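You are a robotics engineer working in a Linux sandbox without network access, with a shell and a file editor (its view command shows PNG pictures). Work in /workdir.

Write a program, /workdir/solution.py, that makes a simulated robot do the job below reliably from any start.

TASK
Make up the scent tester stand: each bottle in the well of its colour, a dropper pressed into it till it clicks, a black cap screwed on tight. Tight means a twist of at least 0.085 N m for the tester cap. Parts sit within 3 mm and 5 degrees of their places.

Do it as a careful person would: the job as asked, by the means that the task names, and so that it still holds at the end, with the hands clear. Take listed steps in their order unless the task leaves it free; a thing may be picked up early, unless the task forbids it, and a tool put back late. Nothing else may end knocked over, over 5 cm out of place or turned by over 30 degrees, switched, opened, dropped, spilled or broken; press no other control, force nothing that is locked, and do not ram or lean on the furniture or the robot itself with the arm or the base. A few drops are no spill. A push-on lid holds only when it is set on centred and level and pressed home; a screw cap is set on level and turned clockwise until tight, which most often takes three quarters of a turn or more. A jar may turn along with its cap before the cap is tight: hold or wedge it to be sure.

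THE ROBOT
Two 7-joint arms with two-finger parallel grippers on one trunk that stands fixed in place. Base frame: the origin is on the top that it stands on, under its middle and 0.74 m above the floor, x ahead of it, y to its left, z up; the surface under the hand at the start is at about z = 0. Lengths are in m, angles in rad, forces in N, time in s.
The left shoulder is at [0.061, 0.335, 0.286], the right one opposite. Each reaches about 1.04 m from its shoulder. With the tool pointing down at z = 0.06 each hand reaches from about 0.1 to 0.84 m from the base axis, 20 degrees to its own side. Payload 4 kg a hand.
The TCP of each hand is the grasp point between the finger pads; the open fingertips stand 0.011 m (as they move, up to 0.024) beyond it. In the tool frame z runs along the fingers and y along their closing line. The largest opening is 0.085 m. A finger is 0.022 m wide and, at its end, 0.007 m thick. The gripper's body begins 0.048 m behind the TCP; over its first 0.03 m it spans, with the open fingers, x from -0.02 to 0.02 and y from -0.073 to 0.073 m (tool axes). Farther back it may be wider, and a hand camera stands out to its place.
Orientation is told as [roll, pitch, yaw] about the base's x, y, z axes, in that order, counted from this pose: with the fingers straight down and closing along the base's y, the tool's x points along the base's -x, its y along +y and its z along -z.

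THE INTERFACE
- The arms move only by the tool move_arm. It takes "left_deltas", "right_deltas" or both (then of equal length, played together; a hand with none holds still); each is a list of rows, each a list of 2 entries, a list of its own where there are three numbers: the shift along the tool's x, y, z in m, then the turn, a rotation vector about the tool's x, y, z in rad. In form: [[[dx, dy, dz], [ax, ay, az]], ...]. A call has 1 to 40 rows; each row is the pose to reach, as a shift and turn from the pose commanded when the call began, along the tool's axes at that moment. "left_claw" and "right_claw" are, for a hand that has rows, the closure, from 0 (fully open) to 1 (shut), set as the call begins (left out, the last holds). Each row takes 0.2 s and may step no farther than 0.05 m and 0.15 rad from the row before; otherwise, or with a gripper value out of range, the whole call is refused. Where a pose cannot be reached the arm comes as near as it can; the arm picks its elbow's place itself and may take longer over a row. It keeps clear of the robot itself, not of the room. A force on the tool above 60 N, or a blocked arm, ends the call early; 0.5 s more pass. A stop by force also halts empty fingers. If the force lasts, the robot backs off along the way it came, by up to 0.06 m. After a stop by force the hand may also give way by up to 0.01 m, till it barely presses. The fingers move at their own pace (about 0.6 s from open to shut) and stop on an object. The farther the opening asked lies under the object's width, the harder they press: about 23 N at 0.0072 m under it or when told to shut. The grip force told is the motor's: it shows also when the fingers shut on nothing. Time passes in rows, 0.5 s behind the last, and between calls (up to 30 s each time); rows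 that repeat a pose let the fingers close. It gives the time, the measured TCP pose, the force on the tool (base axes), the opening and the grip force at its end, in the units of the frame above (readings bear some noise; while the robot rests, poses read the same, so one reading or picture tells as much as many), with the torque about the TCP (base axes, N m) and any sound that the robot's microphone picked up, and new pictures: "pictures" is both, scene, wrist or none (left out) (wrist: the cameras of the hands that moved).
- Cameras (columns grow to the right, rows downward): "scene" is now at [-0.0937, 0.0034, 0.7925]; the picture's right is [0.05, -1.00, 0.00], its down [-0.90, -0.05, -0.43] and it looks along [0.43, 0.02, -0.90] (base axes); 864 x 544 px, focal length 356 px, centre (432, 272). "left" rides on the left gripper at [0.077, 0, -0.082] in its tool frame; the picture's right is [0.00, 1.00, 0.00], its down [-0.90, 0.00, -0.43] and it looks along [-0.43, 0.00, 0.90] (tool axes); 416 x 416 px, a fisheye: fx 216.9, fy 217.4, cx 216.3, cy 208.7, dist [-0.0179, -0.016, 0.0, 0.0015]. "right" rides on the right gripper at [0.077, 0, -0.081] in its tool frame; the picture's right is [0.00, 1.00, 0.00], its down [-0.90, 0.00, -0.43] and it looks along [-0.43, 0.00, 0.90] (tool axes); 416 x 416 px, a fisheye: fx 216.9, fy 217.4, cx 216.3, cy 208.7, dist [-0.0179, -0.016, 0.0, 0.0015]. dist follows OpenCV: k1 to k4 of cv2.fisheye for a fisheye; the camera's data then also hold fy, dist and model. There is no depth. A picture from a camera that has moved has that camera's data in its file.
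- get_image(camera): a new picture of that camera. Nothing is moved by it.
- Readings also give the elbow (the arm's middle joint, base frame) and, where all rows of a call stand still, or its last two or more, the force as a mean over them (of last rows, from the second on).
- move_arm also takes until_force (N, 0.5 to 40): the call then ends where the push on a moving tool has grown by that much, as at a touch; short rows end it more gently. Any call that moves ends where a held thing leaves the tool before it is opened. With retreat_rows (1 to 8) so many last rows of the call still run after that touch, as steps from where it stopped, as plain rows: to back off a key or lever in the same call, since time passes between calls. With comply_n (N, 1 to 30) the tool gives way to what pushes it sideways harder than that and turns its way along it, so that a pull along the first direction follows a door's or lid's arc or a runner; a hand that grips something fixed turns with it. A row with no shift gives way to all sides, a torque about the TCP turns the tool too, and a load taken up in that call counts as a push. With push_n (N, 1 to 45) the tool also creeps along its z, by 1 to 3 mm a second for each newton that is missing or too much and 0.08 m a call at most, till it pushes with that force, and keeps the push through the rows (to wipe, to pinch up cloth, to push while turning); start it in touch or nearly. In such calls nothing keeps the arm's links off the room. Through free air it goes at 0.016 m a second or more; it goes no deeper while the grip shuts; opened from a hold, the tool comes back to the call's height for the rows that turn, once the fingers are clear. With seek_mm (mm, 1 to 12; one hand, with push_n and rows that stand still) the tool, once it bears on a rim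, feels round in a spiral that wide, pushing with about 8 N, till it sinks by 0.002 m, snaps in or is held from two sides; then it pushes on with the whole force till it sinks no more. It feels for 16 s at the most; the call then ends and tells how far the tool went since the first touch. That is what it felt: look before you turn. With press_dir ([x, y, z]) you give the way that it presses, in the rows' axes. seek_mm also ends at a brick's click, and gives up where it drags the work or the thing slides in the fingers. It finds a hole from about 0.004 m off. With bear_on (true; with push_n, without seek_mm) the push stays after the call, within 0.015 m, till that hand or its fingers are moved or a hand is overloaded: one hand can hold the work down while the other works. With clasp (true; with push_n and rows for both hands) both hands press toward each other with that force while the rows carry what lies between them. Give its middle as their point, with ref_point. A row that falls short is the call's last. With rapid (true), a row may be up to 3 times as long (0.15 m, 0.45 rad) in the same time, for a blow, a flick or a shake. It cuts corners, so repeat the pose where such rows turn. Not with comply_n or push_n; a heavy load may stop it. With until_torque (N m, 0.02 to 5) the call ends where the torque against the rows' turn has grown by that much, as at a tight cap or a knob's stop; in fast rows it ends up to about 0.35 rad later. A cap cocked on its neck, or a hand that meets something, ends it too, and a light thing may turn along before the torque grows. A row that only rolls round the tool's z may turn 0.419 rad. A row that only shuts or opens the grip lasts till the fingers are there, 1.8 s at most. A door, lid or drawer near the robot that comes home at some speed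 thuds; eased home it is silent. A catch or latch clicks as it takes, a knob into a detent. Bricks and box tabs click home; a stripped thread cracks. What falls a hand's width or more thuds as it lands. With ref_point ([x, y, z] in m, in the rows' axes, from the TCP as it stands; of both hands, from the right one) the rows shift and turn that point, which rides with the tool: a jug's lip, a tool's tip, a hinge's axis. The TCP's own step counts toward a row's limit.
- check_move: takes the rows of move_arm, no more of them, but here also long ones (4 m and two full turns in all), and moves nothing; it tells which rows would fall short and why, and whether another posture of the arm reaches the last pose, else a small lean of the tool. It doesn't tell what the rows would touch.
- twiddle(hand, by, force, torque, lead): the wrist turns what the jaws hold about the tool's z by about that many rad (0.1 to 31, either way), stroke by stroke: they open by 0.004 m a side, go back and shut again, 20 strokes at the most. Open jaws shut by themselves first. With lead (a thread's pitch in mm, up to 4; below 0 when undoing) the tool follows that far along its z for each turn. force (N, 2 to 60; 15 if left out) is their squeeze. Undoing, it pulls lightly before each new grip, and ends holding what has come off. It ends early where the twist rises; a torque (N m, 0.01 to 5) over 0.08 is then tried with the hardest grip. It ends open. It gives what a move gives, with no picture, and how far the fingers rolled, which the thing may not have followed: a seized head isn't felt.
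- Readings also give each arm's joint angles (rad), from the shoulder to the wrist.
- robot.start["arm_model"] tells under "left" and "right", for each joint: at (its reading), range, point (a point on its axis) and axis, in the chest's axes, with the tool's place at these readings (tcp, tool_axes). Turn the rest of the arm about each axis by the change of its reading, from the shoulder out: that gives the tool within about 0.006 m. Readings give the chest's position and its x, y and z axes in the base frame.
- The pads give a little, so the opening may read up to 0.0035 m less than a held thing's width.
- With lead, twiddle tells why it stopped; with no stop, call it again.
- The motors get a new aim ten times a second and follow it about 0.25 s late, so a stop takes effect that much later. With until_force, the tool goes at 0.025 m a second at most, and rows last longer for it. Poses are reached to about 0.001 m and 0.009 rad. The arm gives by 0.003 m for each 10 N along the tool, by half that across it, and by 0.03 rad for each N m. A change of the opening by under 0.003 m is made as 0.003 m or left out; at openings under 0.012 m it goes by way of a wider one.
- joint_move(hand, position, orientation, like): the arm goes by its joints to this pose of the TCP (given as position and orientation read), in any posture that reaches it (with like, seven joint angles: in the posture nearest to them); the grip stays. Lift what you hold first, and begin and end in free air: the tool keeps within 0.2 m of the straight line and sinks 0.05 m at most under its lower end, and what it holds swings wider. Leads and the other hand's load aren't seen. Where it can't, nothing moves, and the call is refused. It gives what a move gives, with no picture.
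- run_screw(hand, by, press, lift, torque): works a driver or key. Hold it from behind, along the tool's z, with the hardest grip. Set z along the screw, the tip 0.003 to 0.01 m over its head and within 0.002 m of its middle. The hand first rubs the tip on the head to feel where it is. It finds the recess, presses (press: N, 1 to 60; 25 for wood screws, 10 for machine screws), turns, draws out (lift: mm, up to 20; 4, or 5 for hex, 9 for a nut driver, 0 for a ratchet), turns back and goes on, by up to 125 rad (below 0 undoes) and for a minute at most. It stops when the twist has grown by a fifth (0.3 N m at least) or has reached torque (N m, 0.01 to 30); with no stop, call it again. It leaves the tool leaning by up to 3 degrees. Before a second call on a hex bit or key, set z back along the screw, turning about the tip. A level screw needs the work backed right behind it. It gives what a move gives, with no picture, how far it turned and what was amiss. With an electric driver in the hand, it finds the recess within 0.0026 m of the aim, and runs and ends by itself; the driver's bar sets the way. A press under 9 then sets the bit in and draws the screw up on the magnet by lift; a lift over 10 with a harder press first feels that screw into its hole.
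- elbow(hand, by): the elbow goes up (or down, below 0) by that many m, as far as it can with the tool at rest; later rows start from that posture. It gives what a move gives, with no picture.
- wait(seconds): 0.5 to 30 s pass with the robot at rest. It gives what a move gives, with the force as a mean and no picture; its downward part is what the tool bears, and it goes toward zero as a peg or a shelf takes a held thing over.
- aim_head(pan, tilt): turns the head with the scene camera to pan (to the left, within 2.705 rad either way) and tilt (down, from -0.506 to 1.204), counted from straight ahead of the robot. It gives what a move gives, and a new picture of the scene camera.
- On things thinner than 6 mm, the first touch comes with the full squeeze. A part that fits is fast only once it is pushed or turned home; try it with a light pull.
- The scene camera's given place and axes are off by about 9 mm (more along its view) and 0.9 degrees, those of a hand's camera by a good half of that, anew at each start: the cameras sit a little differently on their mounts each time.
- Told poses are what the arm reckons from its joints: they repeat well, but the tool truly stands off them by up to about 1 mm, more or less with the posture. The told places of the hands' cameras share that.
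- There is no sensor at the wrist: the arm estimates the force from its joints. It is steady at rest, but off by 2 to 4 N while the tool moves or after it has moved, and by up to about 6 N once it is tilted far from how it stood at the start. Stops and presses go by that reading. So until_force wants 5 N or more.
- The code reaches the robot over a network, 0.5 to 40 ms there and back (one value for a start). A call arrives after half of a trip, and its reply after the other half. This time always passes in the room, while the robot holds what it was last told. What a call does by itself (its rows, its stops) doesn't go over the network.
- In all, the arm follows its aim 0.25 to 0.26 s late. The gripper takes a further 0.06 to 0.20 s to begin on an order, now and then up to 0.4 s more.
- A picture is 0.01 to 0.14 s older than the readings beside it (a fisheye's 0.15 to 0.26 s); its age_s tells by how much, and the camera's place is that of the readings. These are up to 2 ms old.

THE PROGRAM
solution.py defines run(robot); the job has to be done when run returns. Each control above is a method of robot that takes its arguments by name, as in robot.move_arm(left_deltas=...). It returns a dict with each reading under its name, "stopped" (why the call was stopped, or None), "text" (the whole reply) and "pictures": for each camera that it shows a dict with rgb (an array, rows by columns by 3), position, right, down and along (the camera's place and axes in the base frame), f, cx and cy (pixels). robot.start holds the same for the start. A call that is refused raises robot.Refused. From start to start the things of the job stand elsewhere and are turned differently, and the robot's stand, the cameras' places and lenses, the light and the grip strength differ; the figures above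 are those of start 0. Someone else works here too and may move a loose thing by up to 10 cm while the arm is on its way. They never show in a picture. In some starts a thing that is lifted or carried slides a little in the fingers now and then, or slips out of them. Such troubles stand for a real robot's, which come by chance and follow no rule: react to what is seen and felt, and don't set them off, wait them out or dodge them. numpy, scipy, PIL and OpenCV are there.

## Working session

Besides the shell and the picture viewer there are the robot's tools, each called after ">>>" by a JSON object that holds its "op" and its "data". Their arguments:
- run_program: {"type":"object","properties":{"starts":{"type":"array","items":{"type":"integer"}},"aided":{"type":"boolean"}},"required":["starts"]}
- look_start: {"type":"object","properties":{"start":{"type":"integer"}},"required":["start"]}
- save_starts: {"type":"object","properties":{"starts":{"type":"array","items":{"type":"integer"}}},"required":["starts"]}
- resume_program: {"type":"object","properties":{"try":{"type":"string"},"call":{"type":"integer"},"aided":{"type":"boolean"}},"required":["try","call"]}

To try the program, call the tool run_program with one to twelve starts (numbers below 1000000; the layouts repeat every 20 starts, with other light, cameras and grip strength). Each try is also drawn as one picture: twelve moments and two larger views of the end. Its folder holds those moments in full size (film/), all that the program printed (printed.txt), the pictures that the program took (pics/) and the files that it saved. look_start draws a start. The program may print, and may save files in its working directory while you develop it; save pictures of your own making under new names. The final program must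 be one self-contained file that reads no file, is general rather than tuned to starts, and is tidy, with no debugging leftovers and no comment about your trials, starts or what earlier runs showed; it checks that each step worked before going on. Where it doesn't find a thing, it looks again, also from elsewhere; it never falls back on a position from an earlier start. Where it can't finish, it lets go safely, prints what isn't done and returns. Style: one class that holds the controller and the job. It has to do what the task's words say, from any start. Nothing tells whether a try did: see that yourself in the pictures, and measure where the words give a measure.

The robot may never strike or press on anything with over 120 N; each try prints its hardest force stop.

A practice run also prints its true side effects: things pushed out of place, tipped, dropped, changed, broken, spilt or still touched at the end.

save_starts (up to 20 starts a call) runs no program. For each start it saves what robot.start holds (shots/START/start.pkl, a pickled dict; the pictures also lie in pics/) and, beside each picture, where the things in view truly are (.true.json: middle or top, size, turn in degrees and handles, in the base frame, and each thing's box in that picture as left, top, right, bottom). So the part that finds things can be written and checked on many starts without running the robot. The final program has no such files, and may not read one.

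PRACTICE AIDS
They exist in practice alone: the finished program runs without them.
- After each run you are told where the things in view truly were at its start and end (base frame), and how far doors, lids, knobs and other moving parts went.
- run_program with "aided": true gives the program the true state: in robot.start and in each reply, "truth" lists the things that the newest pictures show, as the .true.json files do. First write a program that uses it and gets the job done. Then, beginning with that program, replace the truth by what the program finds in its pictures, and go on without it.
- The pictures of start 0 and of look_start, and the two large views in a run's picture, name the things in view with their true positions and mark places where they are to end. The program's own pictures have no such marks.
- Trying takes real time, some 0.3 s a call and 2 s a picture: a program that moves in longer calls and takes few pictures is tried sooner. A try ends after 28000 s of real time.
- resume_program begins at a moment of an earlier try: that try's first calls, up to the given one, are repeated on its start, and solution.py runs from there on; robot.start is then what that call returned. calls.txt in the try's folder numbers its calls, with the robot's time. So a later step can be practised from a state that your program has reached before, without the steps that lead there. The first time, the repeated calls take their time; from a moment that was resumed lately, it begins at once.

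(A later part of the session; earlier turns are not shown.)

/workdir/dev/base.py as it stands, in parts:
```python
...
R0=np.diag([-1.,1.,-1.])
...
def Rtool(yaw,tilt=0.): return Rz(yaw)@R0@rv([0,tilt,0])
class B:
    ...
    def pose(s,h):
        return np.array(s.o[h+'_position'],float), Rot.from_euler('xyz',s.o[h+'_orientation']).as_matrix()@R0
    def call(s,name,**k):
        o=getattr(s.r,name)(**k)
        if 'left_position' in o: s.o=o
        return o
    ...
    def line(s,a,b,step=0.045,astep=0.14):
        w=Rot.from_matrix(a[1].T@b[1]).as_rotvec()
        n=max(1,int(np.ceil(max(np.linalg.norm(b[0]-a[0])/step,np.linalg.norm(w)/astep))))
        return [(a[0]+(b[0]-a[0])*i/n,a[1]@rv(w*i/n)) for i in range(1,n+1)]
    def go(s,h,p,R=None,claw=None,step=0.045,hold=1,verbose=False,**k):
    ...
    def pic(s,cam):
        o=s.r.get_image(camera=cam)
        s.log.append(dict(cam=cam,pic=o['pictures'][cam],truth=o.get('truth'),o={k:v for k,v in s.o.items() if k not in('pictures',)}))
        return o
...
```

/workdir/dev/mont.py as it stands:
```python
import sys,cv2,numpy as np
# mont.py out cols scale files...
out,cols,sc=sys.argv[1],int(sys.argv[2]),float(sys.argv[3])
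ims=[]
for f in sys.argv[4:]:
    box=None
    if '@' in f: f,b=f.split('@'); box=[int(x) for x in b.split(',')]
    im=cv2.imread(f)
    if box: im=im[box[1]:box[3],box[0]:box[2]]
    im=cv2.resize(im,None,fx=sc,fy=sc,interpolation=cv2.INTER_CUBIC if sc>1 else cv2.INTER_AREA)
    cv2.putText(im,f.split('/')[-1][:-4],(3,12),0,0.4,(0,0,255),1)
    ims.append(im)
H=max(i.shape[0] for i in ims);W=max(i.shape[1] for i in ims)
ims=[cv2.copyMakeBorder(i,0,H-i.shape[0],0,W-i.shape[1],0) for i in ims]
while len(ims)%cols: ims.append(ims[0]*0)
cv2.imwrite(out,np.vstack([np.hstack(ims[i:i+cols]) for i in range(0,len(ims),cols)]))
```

View /tmp/a.png

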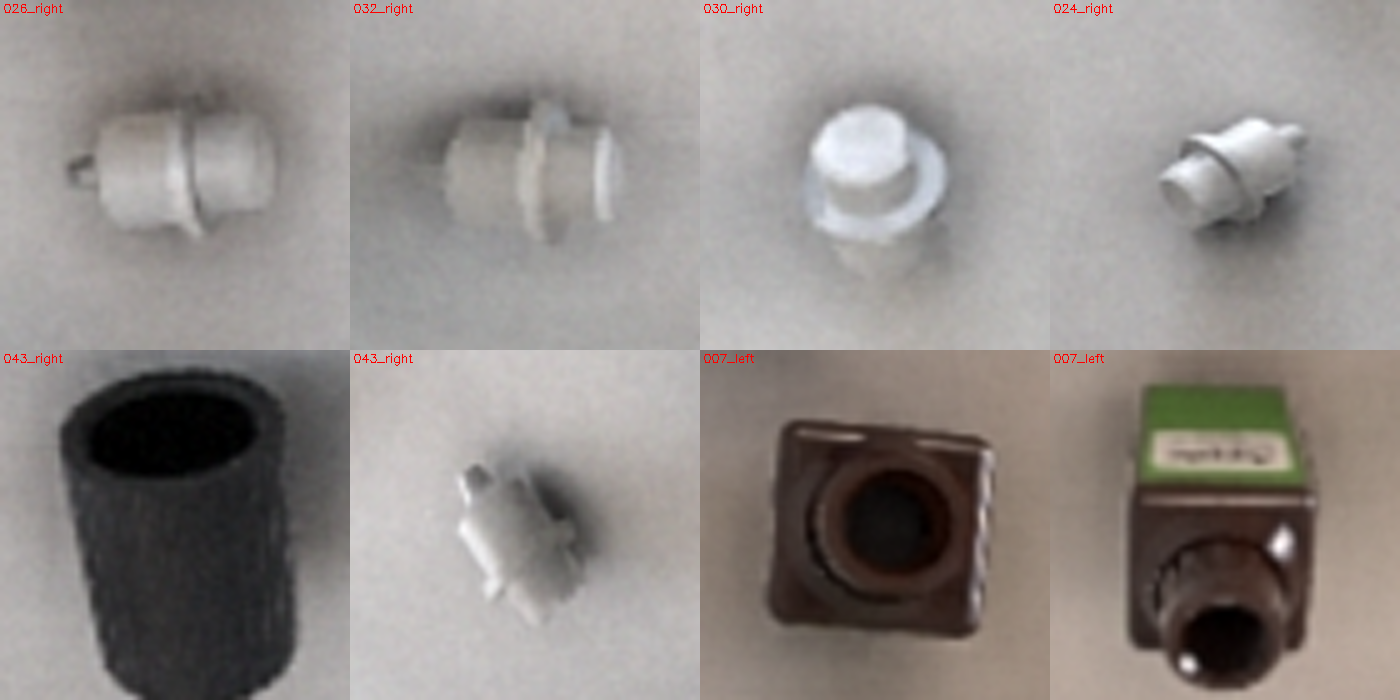

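```bash
cd /workdir; cat > dev/cam.py <<'EOF'
import numpy as np, cv2, pickle
from scipy.spatial.transform import Rotation as Rot
class Cam:
    def __init__(s,p,dx=None):
        s.rgb=p['rgb']; s.o=np.array(p['position'],float)
        R=np.array([p['right'],p['down'],p['along']],float).T
        u,_,vt=np.linalg.svd(R); s.R=u@vt
        if dx is not None:
            s.o=s.o+s.R@dx[:3]; s.R=s.R@Rot.from_rotvec(dx[3:6]).as_matrix()
        s.f=np.array([p['f'],p.get('fy',p['f'])]); s.c=np.array([p['cx'],p['cy']]); s.k=p.get('dist') if p.get('model')=='fisheye' else None
    def proj(s,X):
        q=(np.asarray(X,float)-s.o)@s.R
        if s.k is None: return q[...,:2]/q[...,2:]*s.f+s.c
        r=np.hypot(q[...,0],q[...,1])+1e-12; t=np.arctan2(r,q[...,2]); t2=t*t;k=s.k
        d=t*(1+t2*(k[0]+t2*(k[1]+t2*(k[2]+t2*k[3]))))
        return q[...,:2]*(d/r)[...,None]*s.f+s.c
    def ray(s,uv):
        m=(np.asarray(uv,float)-s.c)/s.f
        if s.k is None: v=np.concatenate([m,np.ones_like(m[...,:1])],-1)
        else:
            d=np.linalg.norm(m,axis=-1)+1e-12;t=d.copy();k=s.k
            for _ in range(10):
                t2=t*t; t=d/(1+t2*(k[0]+t2*(k[1]+t2*(k[2]+t2*k[3]))))
            v=np.concatenate([m*(np.sin(t)/d)[...,None],np.cos(t)[...,None]],-1)
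        v=v@s.R.T
        return v/np.linalg.norm(v,axis=-1,keepdims=True)
    def onz(s,uv,z):
        v=s.ray(uv); return s.o+v*((z-s.o[2])/v[...,2])[...,None]
    def rect(s,c,ex,ey,nx,ny,res):
        i,j=np.meshgrid((np.arange(nx)-(nx-1)/2)*res,(np.arange(ny)-(ny-1)/2)*res)
        uv=s.proj(np.array(c)+i[...,None]*np.array(ex)+j[...,None]*np.array(ey)).astype(np.float32)
        return cv2.remap(s.rgb,uv[...,0],uv[...,1],cv2.INTER_CUBIC)
def save(n,im): cv2.imwrite(n,np.ascontiguousarray(im[...,::-1]) if im.ndim==3 else im)
EOF
cat > /tmp/t.py <<'EOF'
import sys; sys.path.insert(0,'/workdir/dev')
from cam import *
L=pickle.load(open('/workdir/runs/003_start0/log.pkl','rb'))
for i,l in enumerate(L): print(i,l['cam'],l['pic']['position'])
a=np.radians(72); ex=np.array([np.cos(a),np.sin(a),0]); ey=np.array([np.sin(a),-np.cos(a),0])
ims=[]
for i in (6,5):
    im=Cam(L[i]['pic']).rect([0.199,0.154,0.03],ex,ey,1281,401,0.00025)
    for k in range(-16,17): cv2.line(im,(640+k*40,0),(640+k*40,8),(255,0,0),1)
    for k in range(-5,6): cv2.line(im,(0,200+k*40),(8,200+k*40),(255,0,0),1)
    ims.append(im)
im=Cam(L[13]['pic']).rect([0.36,-0.1,0.012],[1,0,0],[0,-1,0],1281,301,0.00025); ims.append(im)
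save('/tmp/a.png',np.vstack(ims))
EOF
python3 /tmp/t.py
```

```text
0 left [0.2831 0.2499 0.3312]
1 left [0.2831 0.2997 0.202 ]
2 left [0.3605 0.2228 0.2016]
3 left [0.3518 0.3397 0.2285]
4 left [0.2785 0.3395 0.1678]
5 left [0.1585 0.16   0.2609]
6 left [0.1547 0.1835 0.1915]
7 left [0.4107 0.0992 0.2523]
8 scene [-0.0937  0.0035  0.7925]
9 right [ 0.3375 -0.2067  0.1813]
10 right [ 0.3631 -0.2066  0.1264]
11 right [0.3726 0.0401 0.1109]
12 right [ 0.4493 -0.0366  0.1113]
13 right [ 0.2931 -0.0807  0.1614]
14 right [ 0.3686 -0.2835  0.121 ]
15 right [ 0.3682 -0.1292  0.1206]
```

View /tmp/a.png

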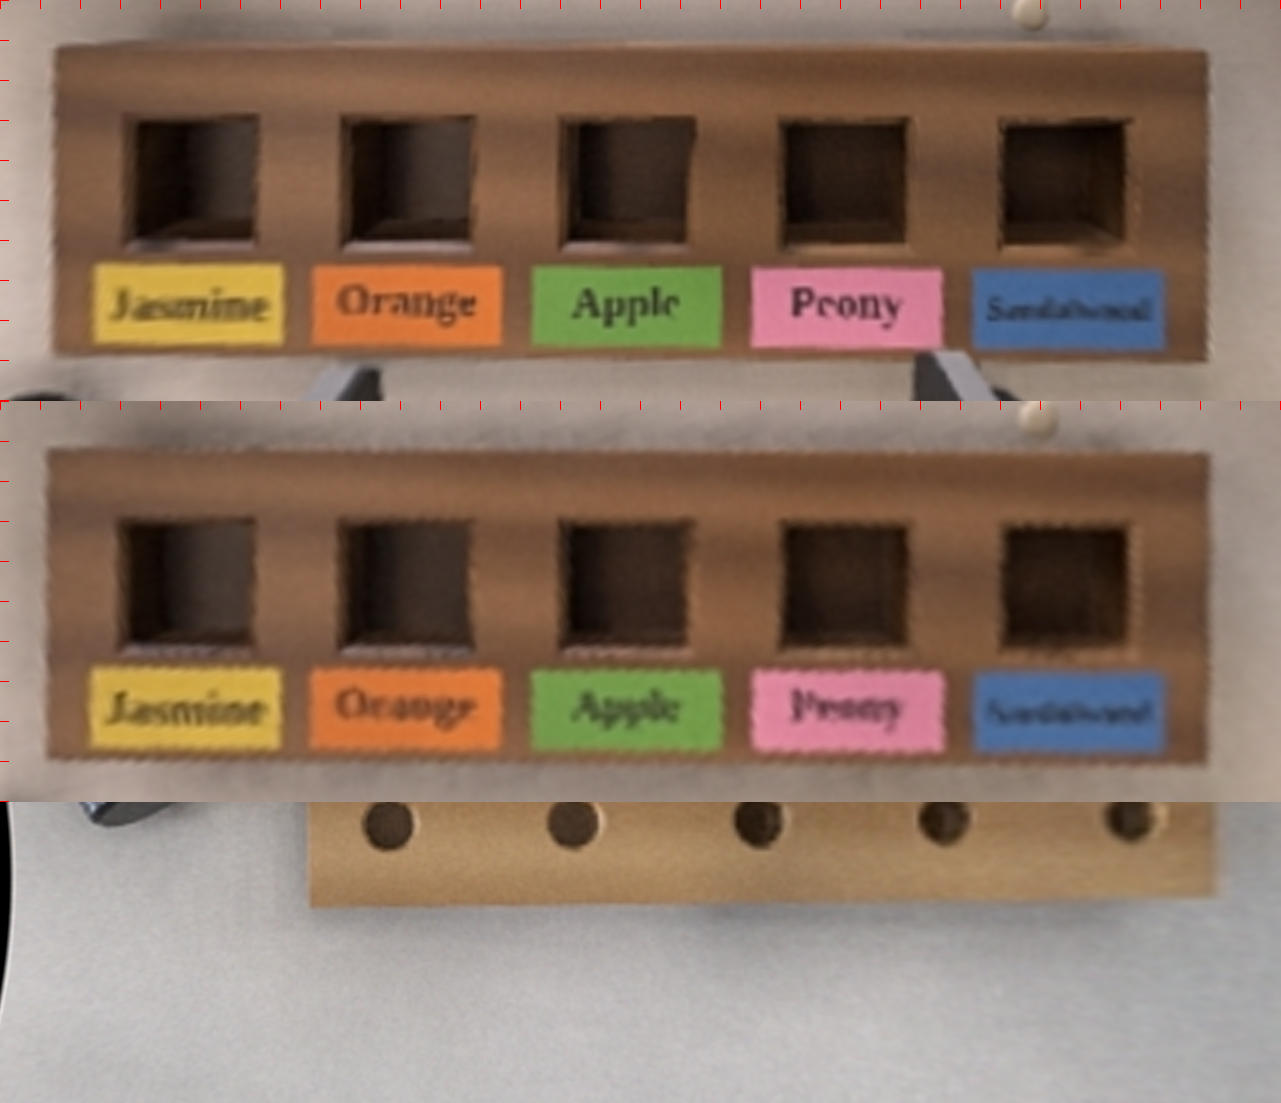

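```bash
cd /workdir; cat > dev/kin.py <<'EOF'
import numpy as np
from scipy.spatial.transform import Rotation as Rot
class Arm:
    def __init__(s,m,chest):
        s.at=np.array(m['at']); s.lim=np.array(m['range']); s.pt=np.array(m['point'])+chest
        s.ax=np.array(m['axis']); s.ax/=np.linalg.norm(s.ax,axis=1)[:,None]
        s.tcp=np.array(m['tcp'])+chest; s.Rt=np.array(m['tool_axes']).T
    def fk(s,q):
        R=np.eye(3); t=np.zeros(3); P=[];A=[]
        Rs=Rot.from_rotvec(s.ax*(np.asarray(q)-s.at)[:,None]).as_matrix()
        for i in range(7):
            P.append(R@s.pt[i]+t); A.append(R@s.ax[i])
            t=t+R@(s.pt[i]-Rs[i]@s.pt[i]); R=R@Rs[i]
        return R@s.tcp+t,R@s.Rt,np.array(P),np.array(A)
    def ik(s,p,R,q0,rest=None,it=100):
        q=np.array(q0,float)
        for _ in range(it):
            pp,RR,P,A=s.fk(q)
            e=np.r_[p-pp,0.3*Rot.from_matrix(R@RR.T).as_rotvec()]
            J=np.vstack([np.cross(A,pp-P).T,0.3*A.T])
            Ji=J.T@np.linalg.inv(J@J.T+1e-4*np.eye(6))
            dq=Ji@e
            if rest is not None: dq+=(np.eye(7)-np.linalg.pinv(J)@J)@(0.3*np.array([.2,1,1,0,.3,0,0])*(rest-q))
            dq*=min(1,0.3/(np.abs(dq).max()+1e-9)); q+=dq
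            q[6]=(q[6]+np.pi)%(2*np.pi)-np.pi
            q=np.r_[np.clip(q[:6],s.lim[:6,0],s.lim[:6,1]),q[6]]
            if np.abs(dq).max()<1e-4: break
        return q,np.linalg.norm(e)
EOF
cat > /tmp/t.py <<'EOF'
import sys; sys.path.insert(0,'/workdir/dev')
from kin import *
import pickle
np.set_printoptions(precision=4,suppress=True)
for st in (0,1,7):
  d=pickle.load(open(f'/workdir/shots/{st}/start.pkl','rb'))
  for h in ('left','right'):
    a=Arm(d['arm_model'][h],np.array(d['chest position']))
    p,R,P,A=a.fk(np.zeros(7)); print(h,p,R.ravel()); 
    if st==0: print(np.c_[P,A])
L=pickle.load(open('/workdir/runs/003_start0/log.pkl','rb'))
d=pickle.load(open(f'/workdir/shots/0/start.pkl','rb'))
for l in L:
    h=l['cam']
    if h=='scene': continue
    a=Arm(d['arm_model'][h],np.array(d['chest position']))
    p,R,P,A=a.fk(l['o'][h+'_joint angles']); print(h,p-l['o'][h+'_position'],P[3]-l['o'][h+'_elbow'])
EOF
python3 /tmp/t.py
```

```text
left [0.06   0.3287 1.3306] [-1.     -0.0001 -0.0001  0.0001 -1.      0.     -0.0001  0.      1.    ]
[[ 0.0599  0.33    0.1576  0.      0.     -1.    ]
 [ 0.0599  0.3354  0.2859  0.0001  1.      0.    ]
 [ 0.0599  0.3417  0.4963 -0.0001 -0.      1.    ]
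 [ 0.0599  0.3354  0.7068  0.0001  1.     -0.    ]
 [ 0.0599  0.3289  0.9151 -0.0001  0.      1.    ]
 [ 0.0599  0.3288  1.0211  0.0001  1.      0.    ]
 [ 0.0599  0.3287  1.1885 -0.0001  0.      1.    ]]
right [ 0.0599 -0.3287  1.3305] [-1.      0.     -0.0001 -0.     -1.     -0.0001 -0.0001 -0.0001  1.    ]
[[ 0.0599 -0.33    0.1576  0.      0.      1.    ]
 [ 0.0599 -0.3353  0.2859 -0.      1.      0.    ]
 [ 0.0599 -0.3418  0.4963  0.      0.     -1.    ]
 [ 0.0599 -0.3354  0.7067  0.      1.      0.    ]
 [ 0.0599 -0.3291  0.9152  0.0001  0.     -1.    ]
 [ 0.0599 -0.3289  1.021   0.      1.      0.    ]
 [ 0.0599 -0.3287  1.1884  0.0001  0.0001 -1.    ]]
left [0.0598 0.3288 1.3305] [-1.      0.0001  0.      0.     -1.     -0.      0.     -0.      1.    ]
right [ 0.0597 -0.3287  1.3305] [-1.      0.0002 -0.     -0.0002 -1.      0.     -0.      0.      1.    ]
left [0.0602 0.3286 1.3304] [-1. -0.  0.  0. -1. -0.  0. -0.  1.]
right [ 0.0601 -0.3286  1.3304] [-1.     -0.0001 -0.      0.0001 -1.     -0.0001 -0.     -0.0001  1.    ]
left [-0.0006  0.     -0.0004] [ 0.     -0.      0.0002]
left [-0.0002  0.0001  0.    ] [ 0.0004 -0.0002  0.0005]
left [-0.     -0.0006  0.0003] [-0.0001  0.     -0.0001]
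left [ 0.0004 -0.0006 -0.0001] [ 0.0004  0.0001 -0.0003]
left [0.0007 0.0001 0.0006] [-0.0002  0.0003 -0.0003]
left [-0.0003  0.0001 -0.0003] [ 0.0005  0.0001 -0.0004]
left [-0.0002  0.0001  0.0001] [ 0.0001 -0.0001 -0.    ]
left [0.0002 0.0001 0.0003] [0.0001 0.0004 0.0003]
right [-0.0005 -0.0001  0.0001] [-0.0005 -0.0003 -0.    ]
right [ 0.0003 -0.0007  0.0004] [ 0.      0.0003 -0.0002]
right [-0.0004 -0.0002 -0.0003] [-0.0002 -0.0002 -0.0005]
right [-0.0005 -0.0003 -0.0004] [ 0.0002 -0.0004 -0.0004]
right [-0.0006  0.0006  0.    ] [-0.0001  0.001   0.0004]
right [0.0001 0.     0.0002] [-0.0004  0.0002 -0.0002]
right [ 0.0003 -0.0004  0.0006] [-0.0006 -0.0002  0.0008]
```

```bash
cd /workdir; cat > dev/base2.py <<'EOF'
def U(a): return np.array([np.cos(a),np.sin(a),0.])
Z=np.array([0,0,1.])
def frame(z,x):
    z=np.array(z,float); z/=np.linalg.norm(z); x=np.array(x,float); x=x-z*(x@z); x/=np.linalg.norm(x)
    return np.c_[x,np.cross(z,x),z]
class C(B):
    def __init__(s,robot):
        B.__init__(s,robot)
        s.arm={h:Arm(robot.start['arm_model'][h],np.array(robot.start['chest position'])) for h in ('left','right')}
    def jm(s,h,p,R):
        p=np.array(p,float); a=s.arm[h]; sg=1 if h=='left' else -1
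        az=np.arctan2(p[1]-a.pt[0][1],p[0]-a.pt[0][0])
        rest=np.array([-sg*az,0.5,0,1.6,0,1.0,0])
        q,e=a.ik(p,R,rest,rest)
        t0=s.o['t']
        o=s.call('joint_move',hand=h,position=p.tolist(),orientation=Rot.from_matrix(R@R0).as_euler('xyz').tolist(),like=np.clip(q,-3.05,3.05).tolist())
        s.cmd[h]=(p,R); pm,Rm=s.pose(h)
        print('JM',h,'dt',round(o['t']-t0,1),'err',np.round((pm-p)*1e3,1),np.round(Rot.from_matrix(Rm@R.T).as_rotvec(),3),'want',np.round(q,2),round(e,4),'got',np.round(o[h+'_joint angles'],2),o['stopped'])
        return o
    def grip(s,h,c,n=1):
        o=s.call('move_arm',**{h+'_deltas':[[[0,0,0],[0,0,0]]]*n,h+'_claw':c})
        print('grip',h,c,'t',o['t'],'w',o[h+'_grip_width'],'f',o[h+'_grip_force'],'F',o[h+'_contact_force'],o[h+'_torque'],o['stopped'])
        return o
    def show(s,o,h):
        print('\n'.join(l for l in o['text'].split('\n') if not l.startswith(('chest','head','left' if h=='right' else 'right'))))
    def truth(s,name=None):
        o=s.pic('scene')
        for t in o['truth']:
            if name is None or name in t['name']: print('  TRUTH',t['name'],t['centre'],t['yaw'],t['tilt'],t['foot_top_z'])
        return o['truth']
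EOF
cat > dev/e2.py <<'EOF'
def run(robot):
    b=C(robot); r=np.radians
    for c in (0.2,0.4,0.6,0.7,0.8,0.9,1,0): b.grip('right',c); 
    b.jm('right',[0.3,-0.4,0.25],Rtool(0.3))
    b.jm('left',[0.344,0.215,0.16],Rtool(r(87)))
    b.go('left',[0.344,0.215,0.06],claw=0.4); b.pic('left')
    b.grip('left',1.0); b.pic('left')
    b.go('left',[0.344,0.215,0.16])
    ex=U(r(72));ey=U(r(162)); W=np.array([0.199,0.154,0])+0.005*ey+0.0*ex-0.112*ex
    b.jm('left',W+0.16*Z,Rtool(r(72)))
    b.go('left',W+0.105*Z); b.pic('left')
    o=b.go('left',W+0.05*Z,step=0.005,until_force=8); b.show(o,'left')
    b.pic('left')
    b.grip('left',0.45)
    b.go('left',W+0.2*Z); b.pic('left')
    b.truth('jasm')
    b.jm('left',[0.35,0.4,0.25],Rtool(0))
    # dropper
    D=np.array([0.449,0.041,0.008]); u=U(r(9))
    R=frame(-Z,u)
    P=D-u*(0.004+0.011)
    P[2]=0.1
    b.grip('right',0.7)
    b.jm('right',P,R); b.pic('right')
    P[2]=0.027
    b.go('right',P,step=0.02); b.pic('right')
    b.grip('right',1.0); b.pic('right')
    P[2]=0.12
    b.go('right',P,step=0.02); b.pic('right')
    b.truth('drop')
    b.save()
EOF
cat dev/base.py dev/kin.py dev/base2.py dev/e2.py > solution.py
```

```text
(no output)
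```

>>> {"op": "run_program", "data": {"starts": [0], "aided": true}}

```text
start 0: the program ran to its end; ended at 64 s after 35 calls; force stops 0; side effects: st dropper1 is still touched; picture: runs/004_start0/film.png
truly, at the start (base frame, m): tester stand middle [0.199, 0.154, 0.015], turned 72.0 degrees; jasmine tester middle [0.344, 0.215, 0.037], turned 87.0 degrees; orange tester middle [0.385, 0.534, 0.037], turned -83.0 degrees; apple tester middle [0.351, 0.302, 0.037], turned 179.0 degrees; peony tester middle [0.231, 0.422, 0.037], turned 94.0 degrees; sandalwood tester middle [0.363, 0.152, 0.037], turned 107.0 degrees; dropper insert middle [0.197, -0.182, 0.007], turned -173.0 degrees; tester cap middle [0.369, -0.206, 0.013], turned 95.0 degrees; dropper insert middle [0.449, 0.041, 0.008], turned 9.0 degrees; tester cap middle [0.222, -0.044, 0.013], turned 119.0 degrees; dropper insert middle [0.415, -0.206, 0.008], turned -78.0 degrees; tester cap middle [0.434, 0.182, 0.013], turned 57.0 degrees; dropper insert middle [0.507, -0.242, 0.007], turned -85.0 degrees; tester cap middle [0.288, -0.346, 0.013], turned -150.0 degrees; dropper insert middle [0.271, -0.197, 0.008], turned 128.0 degrees; tester cap middle [0.565, -0.131, 0.013], turned 80.0 degrees
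truly, at the end (base frame, m): tester stand middle [0.199, 0.154, 0.015], turned 72.0 degrees; jasmine tester middle [0.16, 0.05, 0.049], turned 72.0 degrees; orange tester middle [0.385, 0.534, 0.037], turned -83.0 degrees; apple tester middle [0.351, 0.302, 0.037], turned 179.0 degrees; peony tester middle [0.231, 0.422, 0.037], turned 94.0 degrees; sandalwood tester middle [0.363, 0.152, 0.037], turned 107.0 degrees; dropper insert middle [0.197, -0.182, 0.007], turned -173.0 degrees; tester cap middle [0.369, -0.206, 0.013], turned 95.0 degrees; dropper insert middle [0.449, 0.041, 0.101], turned 21.0 degrees; tester cap middle [0.222, -0.044, 0.013], turned 119.0 degrees; dropper insert middle [0.415, -0.206, 0.008], turned -78.0 degrees; tester cap middle [0.434, 0.182, 0.013], turned 57.0 degrees; dropper insert middle [0.507, -0.242, 0.007], turned -85.0 degrees; tester cap middle [0.288, -0.346, 0.013], turned -150.0 degrees; dropper insert middle [0.271, -0.197, 0.008], turned 128.0 degrees; tester cap middle [0.565, -0.131, 0.013], turned 80.0 degrees
 mm [-0.1  0.8  0.2] rot [-0.001  0.003 -0.002] F [-0.7, -0.5, -0.4] w 0.0301 23.0 q [ 1.23  0.33  0.01  2.27 -0.01  0.54  0.68]
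STOP stopped in row 9 (left hand): the force on the tool changed by as much as was asked; the commanded pose now lies on the row's line, as far along as the tool got
left t 38.4 p [0.1597 0.0493 0.0719] err mm [ 0.1  0.3 21.9] rot [-0.002  0.003 -0.001] F [0.7, 0.0, 0.0] w 0.0301 22.6 q [ 1.22  0.42  0.    2.31 -0.01  0.41  0.67]
t: 38.4
left_position: [0.1597, 0.0493, 0.0719]
left_orientation: [0.002, 0.003, 1.256]
left_contact_force: [0.7, 0.0, 0.0]
left_torque: [0.03, 0.16, -0.01]
left_grip_width: 0.0301
left_grip_force: 22.6
left_joint angles: [1.223, 0.422, 0.002, 2.309, -0.01, 0.408, 0.674]
left_elbow: [0.1241, 0.17, 0.6699]
left joints allow a turn about the tool's z of: [3.665, -4.538]
stopped in row 9 (left hand): the force on the tool changed by as much as was asked; the commanded pose now lies on the row's line, as far along as the tool got
grip left 0.45 t 39.6 w 0.0472 f 0.0 F [0.8, 0.0, -0.6] [0.05, 0.17, -0.01] None
left t 40.9 p [0.1589 0.0488 0.2002] err mm [-0.7 -0.2  0.2] rot [-0.001 -0.002  0.   ] F [0.3, -0.7, -1.6] w 0.0472 0.0 q [ 1.2   0.12 -0.02  2.12  0.    0.9   0.66]
  TRUTH jasmine tester [0.16, 0.05, 0.049] 72.0 0 [0.012, 0.086]
JM left dt 11.1 err [ 0.2 -0.1 -0.6] [-0.    -0.002 -0.005] want [-0.25  0.05 -0.01  2.01  0.    1.09 -2.9 ] 0.0 got [-0.05  0.04  0.2   2.02 -0.01  1.08 -2.88] None
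grip right 0.7 t 53.3 w 0.0256 f 0.0 F [-1.0, -1.9, -2.2] [0.24, -0.13, -0.03] None
JM right dt 6.3 err [-0.5  0.2 -0.9] [-0.002 -0.003 -0.001] want [ 0.78  0.72  0.01  1.51 -0.    0.91 -0.61] 0.0 got [ 0.77  0.72 -0.02  1.51  0.02  0.91 -0.64] None
right t 61.2 p [0.4335 0.0388 0.0269] err mm [-0.7  0.1 -0.1] rot [-0.002 -0.003 -0.001] F [-2.1, -1.6, 0.4] w 0.0256 0.0 q [ 0.77  0.84 -0.01  1.56  0.02  0.74 -0.64]
grip right 1.0 t 62.1 w 0.0168 f 23.1 F [-2.0, -1.3, 0.2] [0.11, -0.39, -0.08] None
right t 63.9 p [0.4341 0.0389 0.1202] err mm [-0.1  0.2  0.2] rot [-0.001  0.002 -0.001] F [-0.4, -1.3, -0.4] w 0.0168 23.1 q [ 0.76  0.69 -0.02  1.49  0.01  0.96 -0.63]
  TRUTH dropper insert [0.197, -0.182, 0.007] -173.0 102 [-0.005, 0.02]
  TRUTH dropper insert [0.449, 0.041, 0.101] 21.0 103 [0.089, 0.112]
  TRUTH dropper insert [0.415, -0.206, 0.008] -78.0 103 [-0.003, 0.019]
  TRUTH dropper insert [0.507, -0.242, 0.007] -85.0 102 [-0.005, 0.02]
  TRUTH dropper insert [0.271, -0.197, 0.008] 128.0 103 [-0.003, 0.019]
```

```bash
cd /workdir; head -20 runs/004_start0/printed.txt | cut -c1-220; ls runs/004_start0/pics/*.png; P=runs/004_start0/pics; python3 dev/mont.py /tmp/a.png 4 0.9 $(ls $P/*_left.png $P/*_right.png | grep -v 000_)
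```

```text
grip right 0.2 t 1.4 w 0.0685 f 0.0 F [0.0, 0.0, 0.0] [-0.01, 0.0, 0.0] None
grip right 0.4 t 2.4 w 0.0512 f 0.1 F [0.0, 0.0, 0.0] [0.0, 0.0, -0.01] None
grip right 0.6 t 3.5 w 0.0344 f 0.1 F [0.0, 0.0, 0.0] [0.0, 0.0, 0.01] None
grip right 0.7 t 4.5 w 0.0253 f 0.0 F [0.0, 0.0, 0.0] [0.0, 0.0, 0.01] None
grip right 0.8 t 5.4 w 0.0173 f 0.1 F [0.0, 0.0, 0.0] [0.01, 0.0, 0.01] None
grip right 0.9 t 6.3 w 0.0083 f 0.0 F [-0.1, 0.0, 0.0] [0.0, 0.01, 0.01] None
grip right 1 t 7.3 w 0.0 f 18.4 F [0.0, 0.0, 0.0] [-0.01, 0.02, -0.01] None
grip right 0 t 8.6 w 0.0848 f 0.0 F [-0.1, 0.0, 0.0] [0.0, 0.0, 0.0] None
JM right dt 15.0 err [ 0.3  0.1 -0.1] [-0.001  0.003  0.004] want [-0.3  -0.07 -0.01  2.12 -0.    1.09 -2.55] 0.0 got [-0.32 -0.06 -0.03  2.12  0.    1.09 -2.55] None
JM left dt 4.5 err [0.1 0.1 0.2] [-0.002 -0.002 -0.005] want [ 0.37  0.21 -0.01  2.17  0.    0.76  1.24] 0.0 got [ 0.34  0.22 -0.05  2.17  0.01  0.76  1.24] None
left t 29.4 p [0.3437 0.2151 0.0597] err mm [-0.3  0.1 -0.3] rot [-0.002 -0.002  0.004] F [-0.8, -2.5, -0.2] w 0.0512 0.1 q [ 0.35  0.47 -0.04  2.3   0.04  0.38  1.2 ]
grip left 1.0 t 30.6 w 0.0301 f 22.5 F [-0.6, -2.4, -0.1] [0.29, -0.2, -0.15] None
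left t 32.0 p [0.3438 0.2157 0.1603] err mm [-0.2  0.7  0.3] rot [-0.002 -0.002  0.004] F [1.3, -0.7, -1.1] w 0.0301 22.9 q [ 0.31  0.22 -0.08  2.17  0.02  0.76  1.22]
JM left dt 3.0 err [-0.1 -0.4  0. ] [-0.001  0.003 -0.002] want [ 1.22  0.2  -0.01  2.19  0.    0.75  0.66] 0.0 got [ 1.19  0.2  -0.04  2.19  0.01  0.75  0.65] None
left t 36.1 p [0.1595 0.0498 0.1052] err mm [-0.1  0.8  0.2] rot [-0.001  0.003 -0.002] F [-0.7, -0.5, -0.4] w 0.0301 23.0 q [ 1.23  0.33  0.01  2.27 -0.01  0.54  0.68]
STOP stopped in row 9 (left hand): the force on the tool changed by as much as was asked; the commanded pose now lies on the row's line, as far along as the tool got
left t 38.4 p [0.1597 0.0493 0.0719] err mm [ 0.1  0.3 21.9] rot [-0.002  0.003 -0.001] F [0.7, 0.0, 0.0] w 0.0301 22.6 q [ 1.22  0.42  0.    2.31 -0.01  0.41  0.67]
t: 38.4
left_position: [0.1597, 0.0493, 0.0719]
left_orientation: [0.002, 0.003, 1.256]
runs/004_start0/pics/000_left.png
runs/004_start0/pics/000_right.png
runs/004_start0/pics/000_scene.png
runs/004_start0/pics/015_left.png
runs/004_start0/pics/017_left.png
runs/004_start0/pics/022_left.png
runs/004_start0/pics/024_left.png
runs/004_start0/pics/028_left.png
runs/004_start0/pics/029_scene.png
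runs/004_start0/pics/035_right.png
runs/004_start0/pics/037_right.png
runs/004_start0/pics/039_right.png
runs/004_start0/pics/041_right.png
runs/004_start0/pics/042_scene.png
```

View /tmp/a.png

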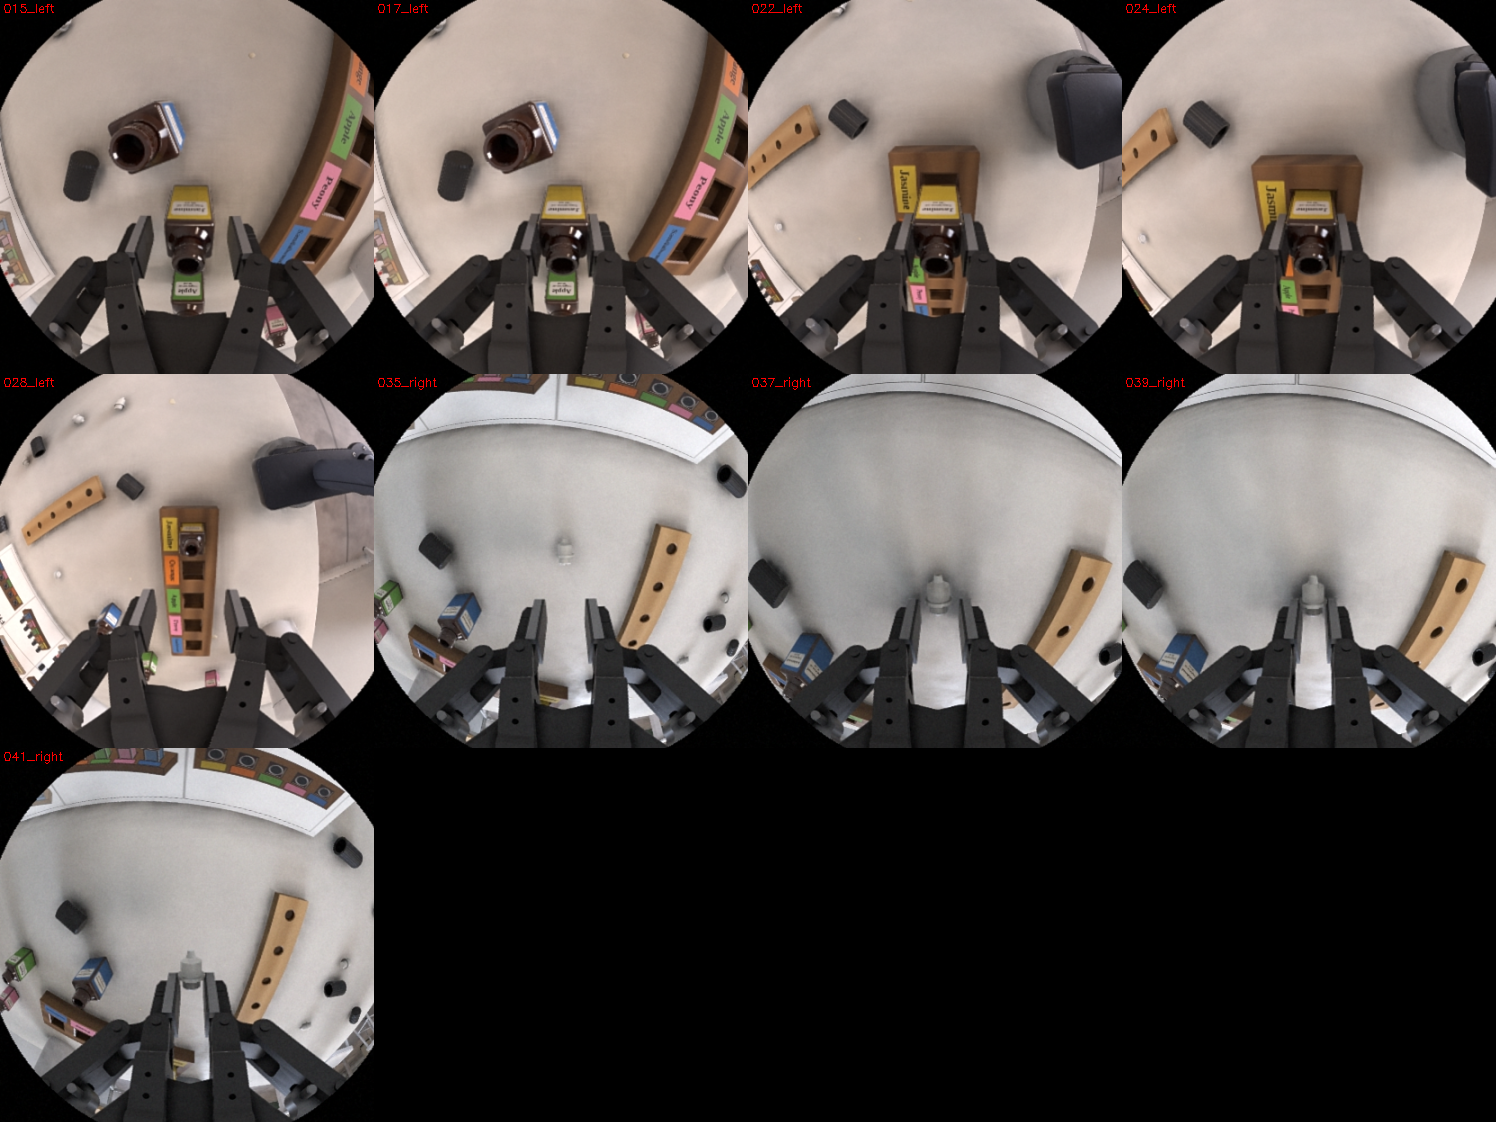

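```bash
cd /workdir; cat > /tmp/t.py <<'EOF'
import sys; sys.path.insert(0,'/workdir/dev')
from cam import *
R0=np.diag([-1.,1,-1])
L=pickle.load(open('/workdir/runs/004_start0/log.pkl','rb'))+pickle.load(open('/workdir/runs/003_start0/log.pkl','rb'))
def tip(w): return 0.011+np.sqrt(0.05715**2-(0.0372-(0.085-w)/2)**2)-0.0434
ims=[]
for i,box in ((6,(130,220,300,330)),(8,(130,200,300,310)),(22,(60,240,230,350)),(22,(220,240,390,350))):
    l=L[i];h=l['cam'];o=l['o'];c=Cam(l['pic']);p=np.array(o[h+'_position']);R=Rot.from_euler('xyz',o[h+'_orientation']).as_matrix()@R0;w=o[h+'_grip_width']
    print(h,w,R.T@(c.o-p),(R.T@c.R).round(4).ravel())
    S=4.5
    im=cv2.resize((255*(c.rgb[box[1]:box[3],box[0]:box[2]]/255.)**0.6).astype(np.uint8),None,fx=S,fy=S,interpolation=cv2.INTER_CUBIC)
    for sg in(-1,1):
        for x in(-.011,.011):
            for y in (w/2,w/2+.007):
                for z in (tip(w),tip(w)-0.0375):
                    uv=(c.proj(p+R@[x,sg*y,z])-box[:2]+0.5)*S
                    cv2.circle(im,tuple(int(v) for v in uv),2,(255,0,0),-1)
    ims.append(im)
save('/tmp/a.png',np.vstack([np.hstack(ims[:2]),np.hstack(ims[2:])]))
EOF
python3 /tmp/t.py
```

```text
right 0.0256 [ 0.07707226  0.00025035 -0.08156877] [-4.000e-04 -9.032e-01 -4.292e-01  1.000e+00 -1.000e-03  1.200e-03
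 -1.500e-03 -4.292e-01  9.032e-01]
right 0.0168 [ 0.07684249  0.00041574 -0.08116896] [-6.000e-04 -9.032e-01 -4.292e-01  1.000e+00 -1.200e-03  1.000e-03
 -1.400e-03 -4.292e-01  9.032e-01]
right 0.0851 [ 0.07660065 -0.0002468  -0.0813    ] [-9.000e-04 -9.027e-01 -4.303e-01  1.000e+00 -6.000e-04 -9.000e-04
  6.000e-04 -4.303e-01  9.027e-01]
right 0.0851 [ 0.07660065 -0.0002468  -0.0813    ] [-9.000e-04 -9.027e-01 -4.303e-01  1.000e+00 -6.000e-04 -9.000e-04
  6.000e-04 -4.303e-01  9.027e-01]
```

View /tmp/a.png

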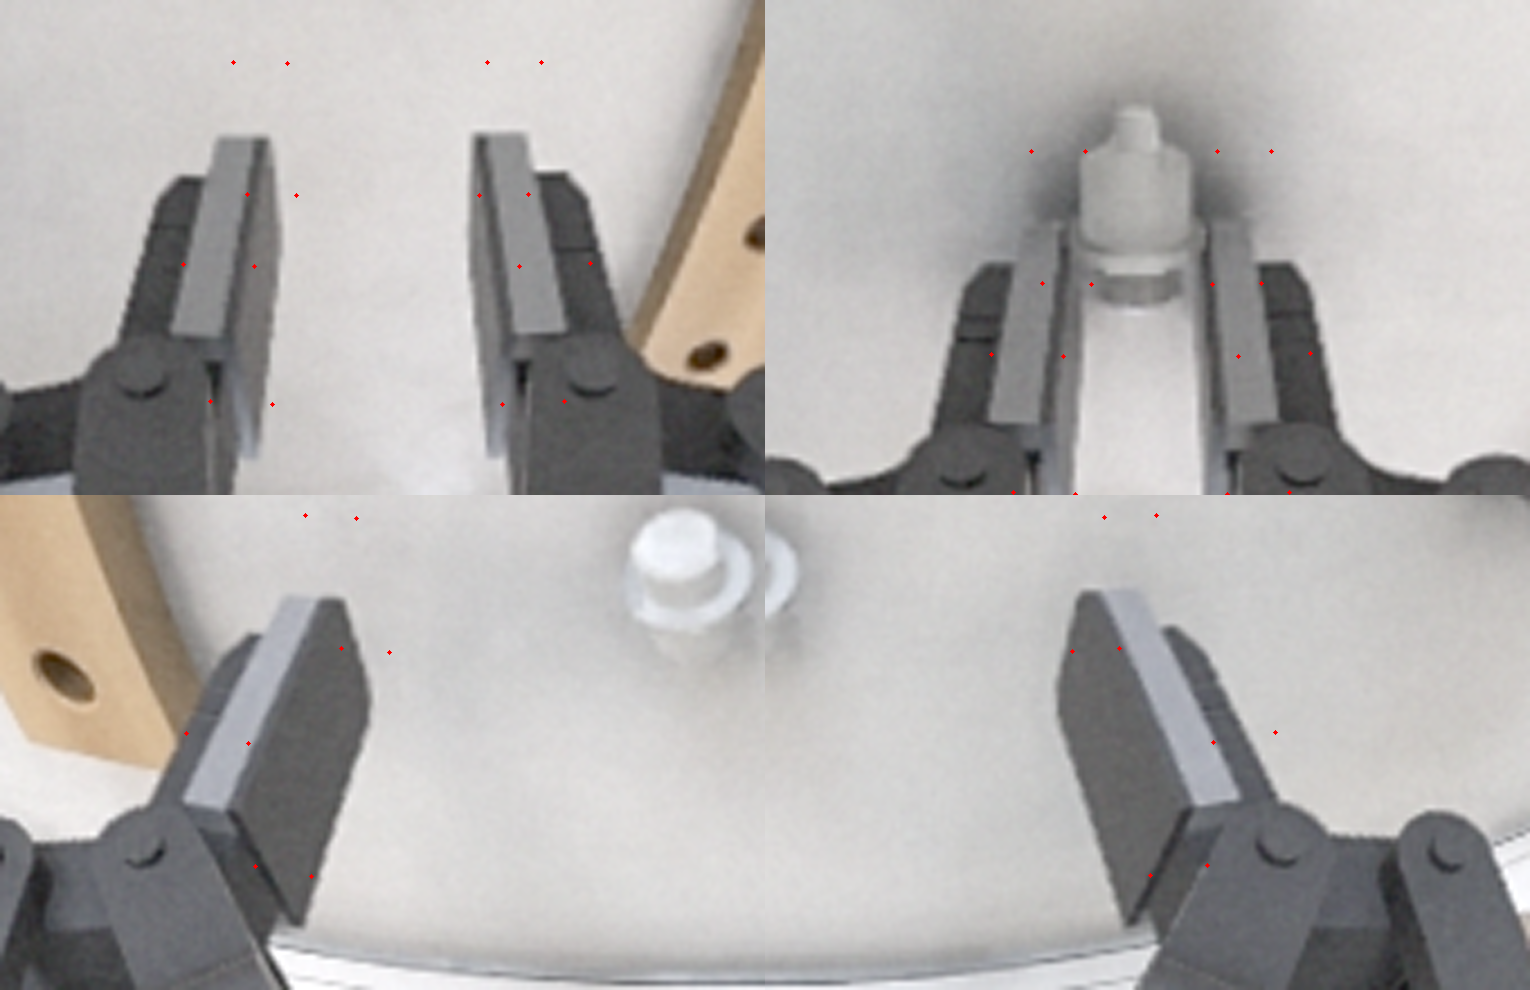

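```bash
cd /workdir; cat > dev/e3.py <<'EOF'
def run(robot):
    b=C(robot); r=np.radians; T0=time.time()
    T=robot.start['truth']; st=[t for t in T if 'stand' in t['name']][0]; c=np.array(st['centre'])
    def view(h,tgt,yaw,dist,tilt=0,lean=0.2):
        R=Rtool(yaw,tilt); d=R@[-np.sin(lean),0,np.cos(lean)]
        p=np.array(tgt)-d*dist-R@[0.077,0,-0.082]
        o=b.go(h,p,R,hold=2); b.cmd[h]=b.pose(h); b.pic(h)
    for h,other,sg in (('left','right',1),('right','left',-1)):
        b.go(other,[0.4,-sg*0.5,0.3],Rtool(0))
        az=np.arctan2(c[1]-sg*0.33,c[0]-0.06)
        t=c+(0 if h=='left' else np.array([0,-0.08,0]))
        b.go(h,[0.4,sg*0.15,0.25],Rtool(az+sg*1.0))
        for k,(dy,dist,tilt) in enumerate([(1.0,0.26,0),(1.6,0.2,0.2),(2.2,0.3,0),(3.0,0.22,0),(3.8,0.22,0.3),(4.6,0.26,0)]):
            view(h,t,az+sg*dy,dist,tilt)
        print('real',time.time()-T0,b.o['t'])
        free=None
        for x in np.arange(0.3,0.5,0.02):
            for y in sg*np.arange(0.15,0.5,0.02):
                d=min(np.hypot(x-t['centre'][0],y-t['centre'][1])-(0.13 if 'stand' in t['name'] else 0) for t in T)
                if y<0 and y>-0.3: d-=0.1
                if free is None or d>free[0]: free=(d,x,y)
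        print(free); R=b.cmd[h][1]; R=frame(-Z,R[:,0])
        b.go(h,[free[1],free[2],0.2],R)
        for cl in (0,0.3,0.6,0.85):
            b.grip(h,cl,2); b.pic(h)
        b.go(h,[free[1],free[2],0.04])
        o=b.go(h,[free[1],free[2],0.005],step=0.002,until_force=6)
        o=b.call('wait',seconds=0.5); print(o[h+'_position'],o[h+'_contact_force'])
        b.cmd[h]=b.pose(h); b.pic(h)
        b.go(h,[free[1],free[2],0.25],claw=0)
        print('real',time.time()-T0,b.o['t'])
    t0=b.o['t']; o=b.call('move_arm',right_deltas=[[[0,0,0],[0,0,-0.4*i]] for i in range(1,6)]); print('roll',o['t']-t0,o['right_joint angles'])
    t0=b.o['t']; o=b.call('move_arm',right_deltas=[[[0,0,0],[0,0,0.4*i]] for i in range(1,6)],rapid=True); print('roll',o['t']-t0,o['right_joint angles'])
    print(robot.check_move(right_deltas=[[[0,0,0.1],[0,0,0]],[[0.5,0,0.1],[0,0,0]],[[0,0,0.1],[0,0,3]]]))
    print(robot.check_move(right_deltas=[[[0,0,0.1],[0,0,0]]]))
    b.save()
EOF
cat dev/base.py dev/kin.py dev/base2.py dev/e3.py > solution.py
```

```text
(no output)
```

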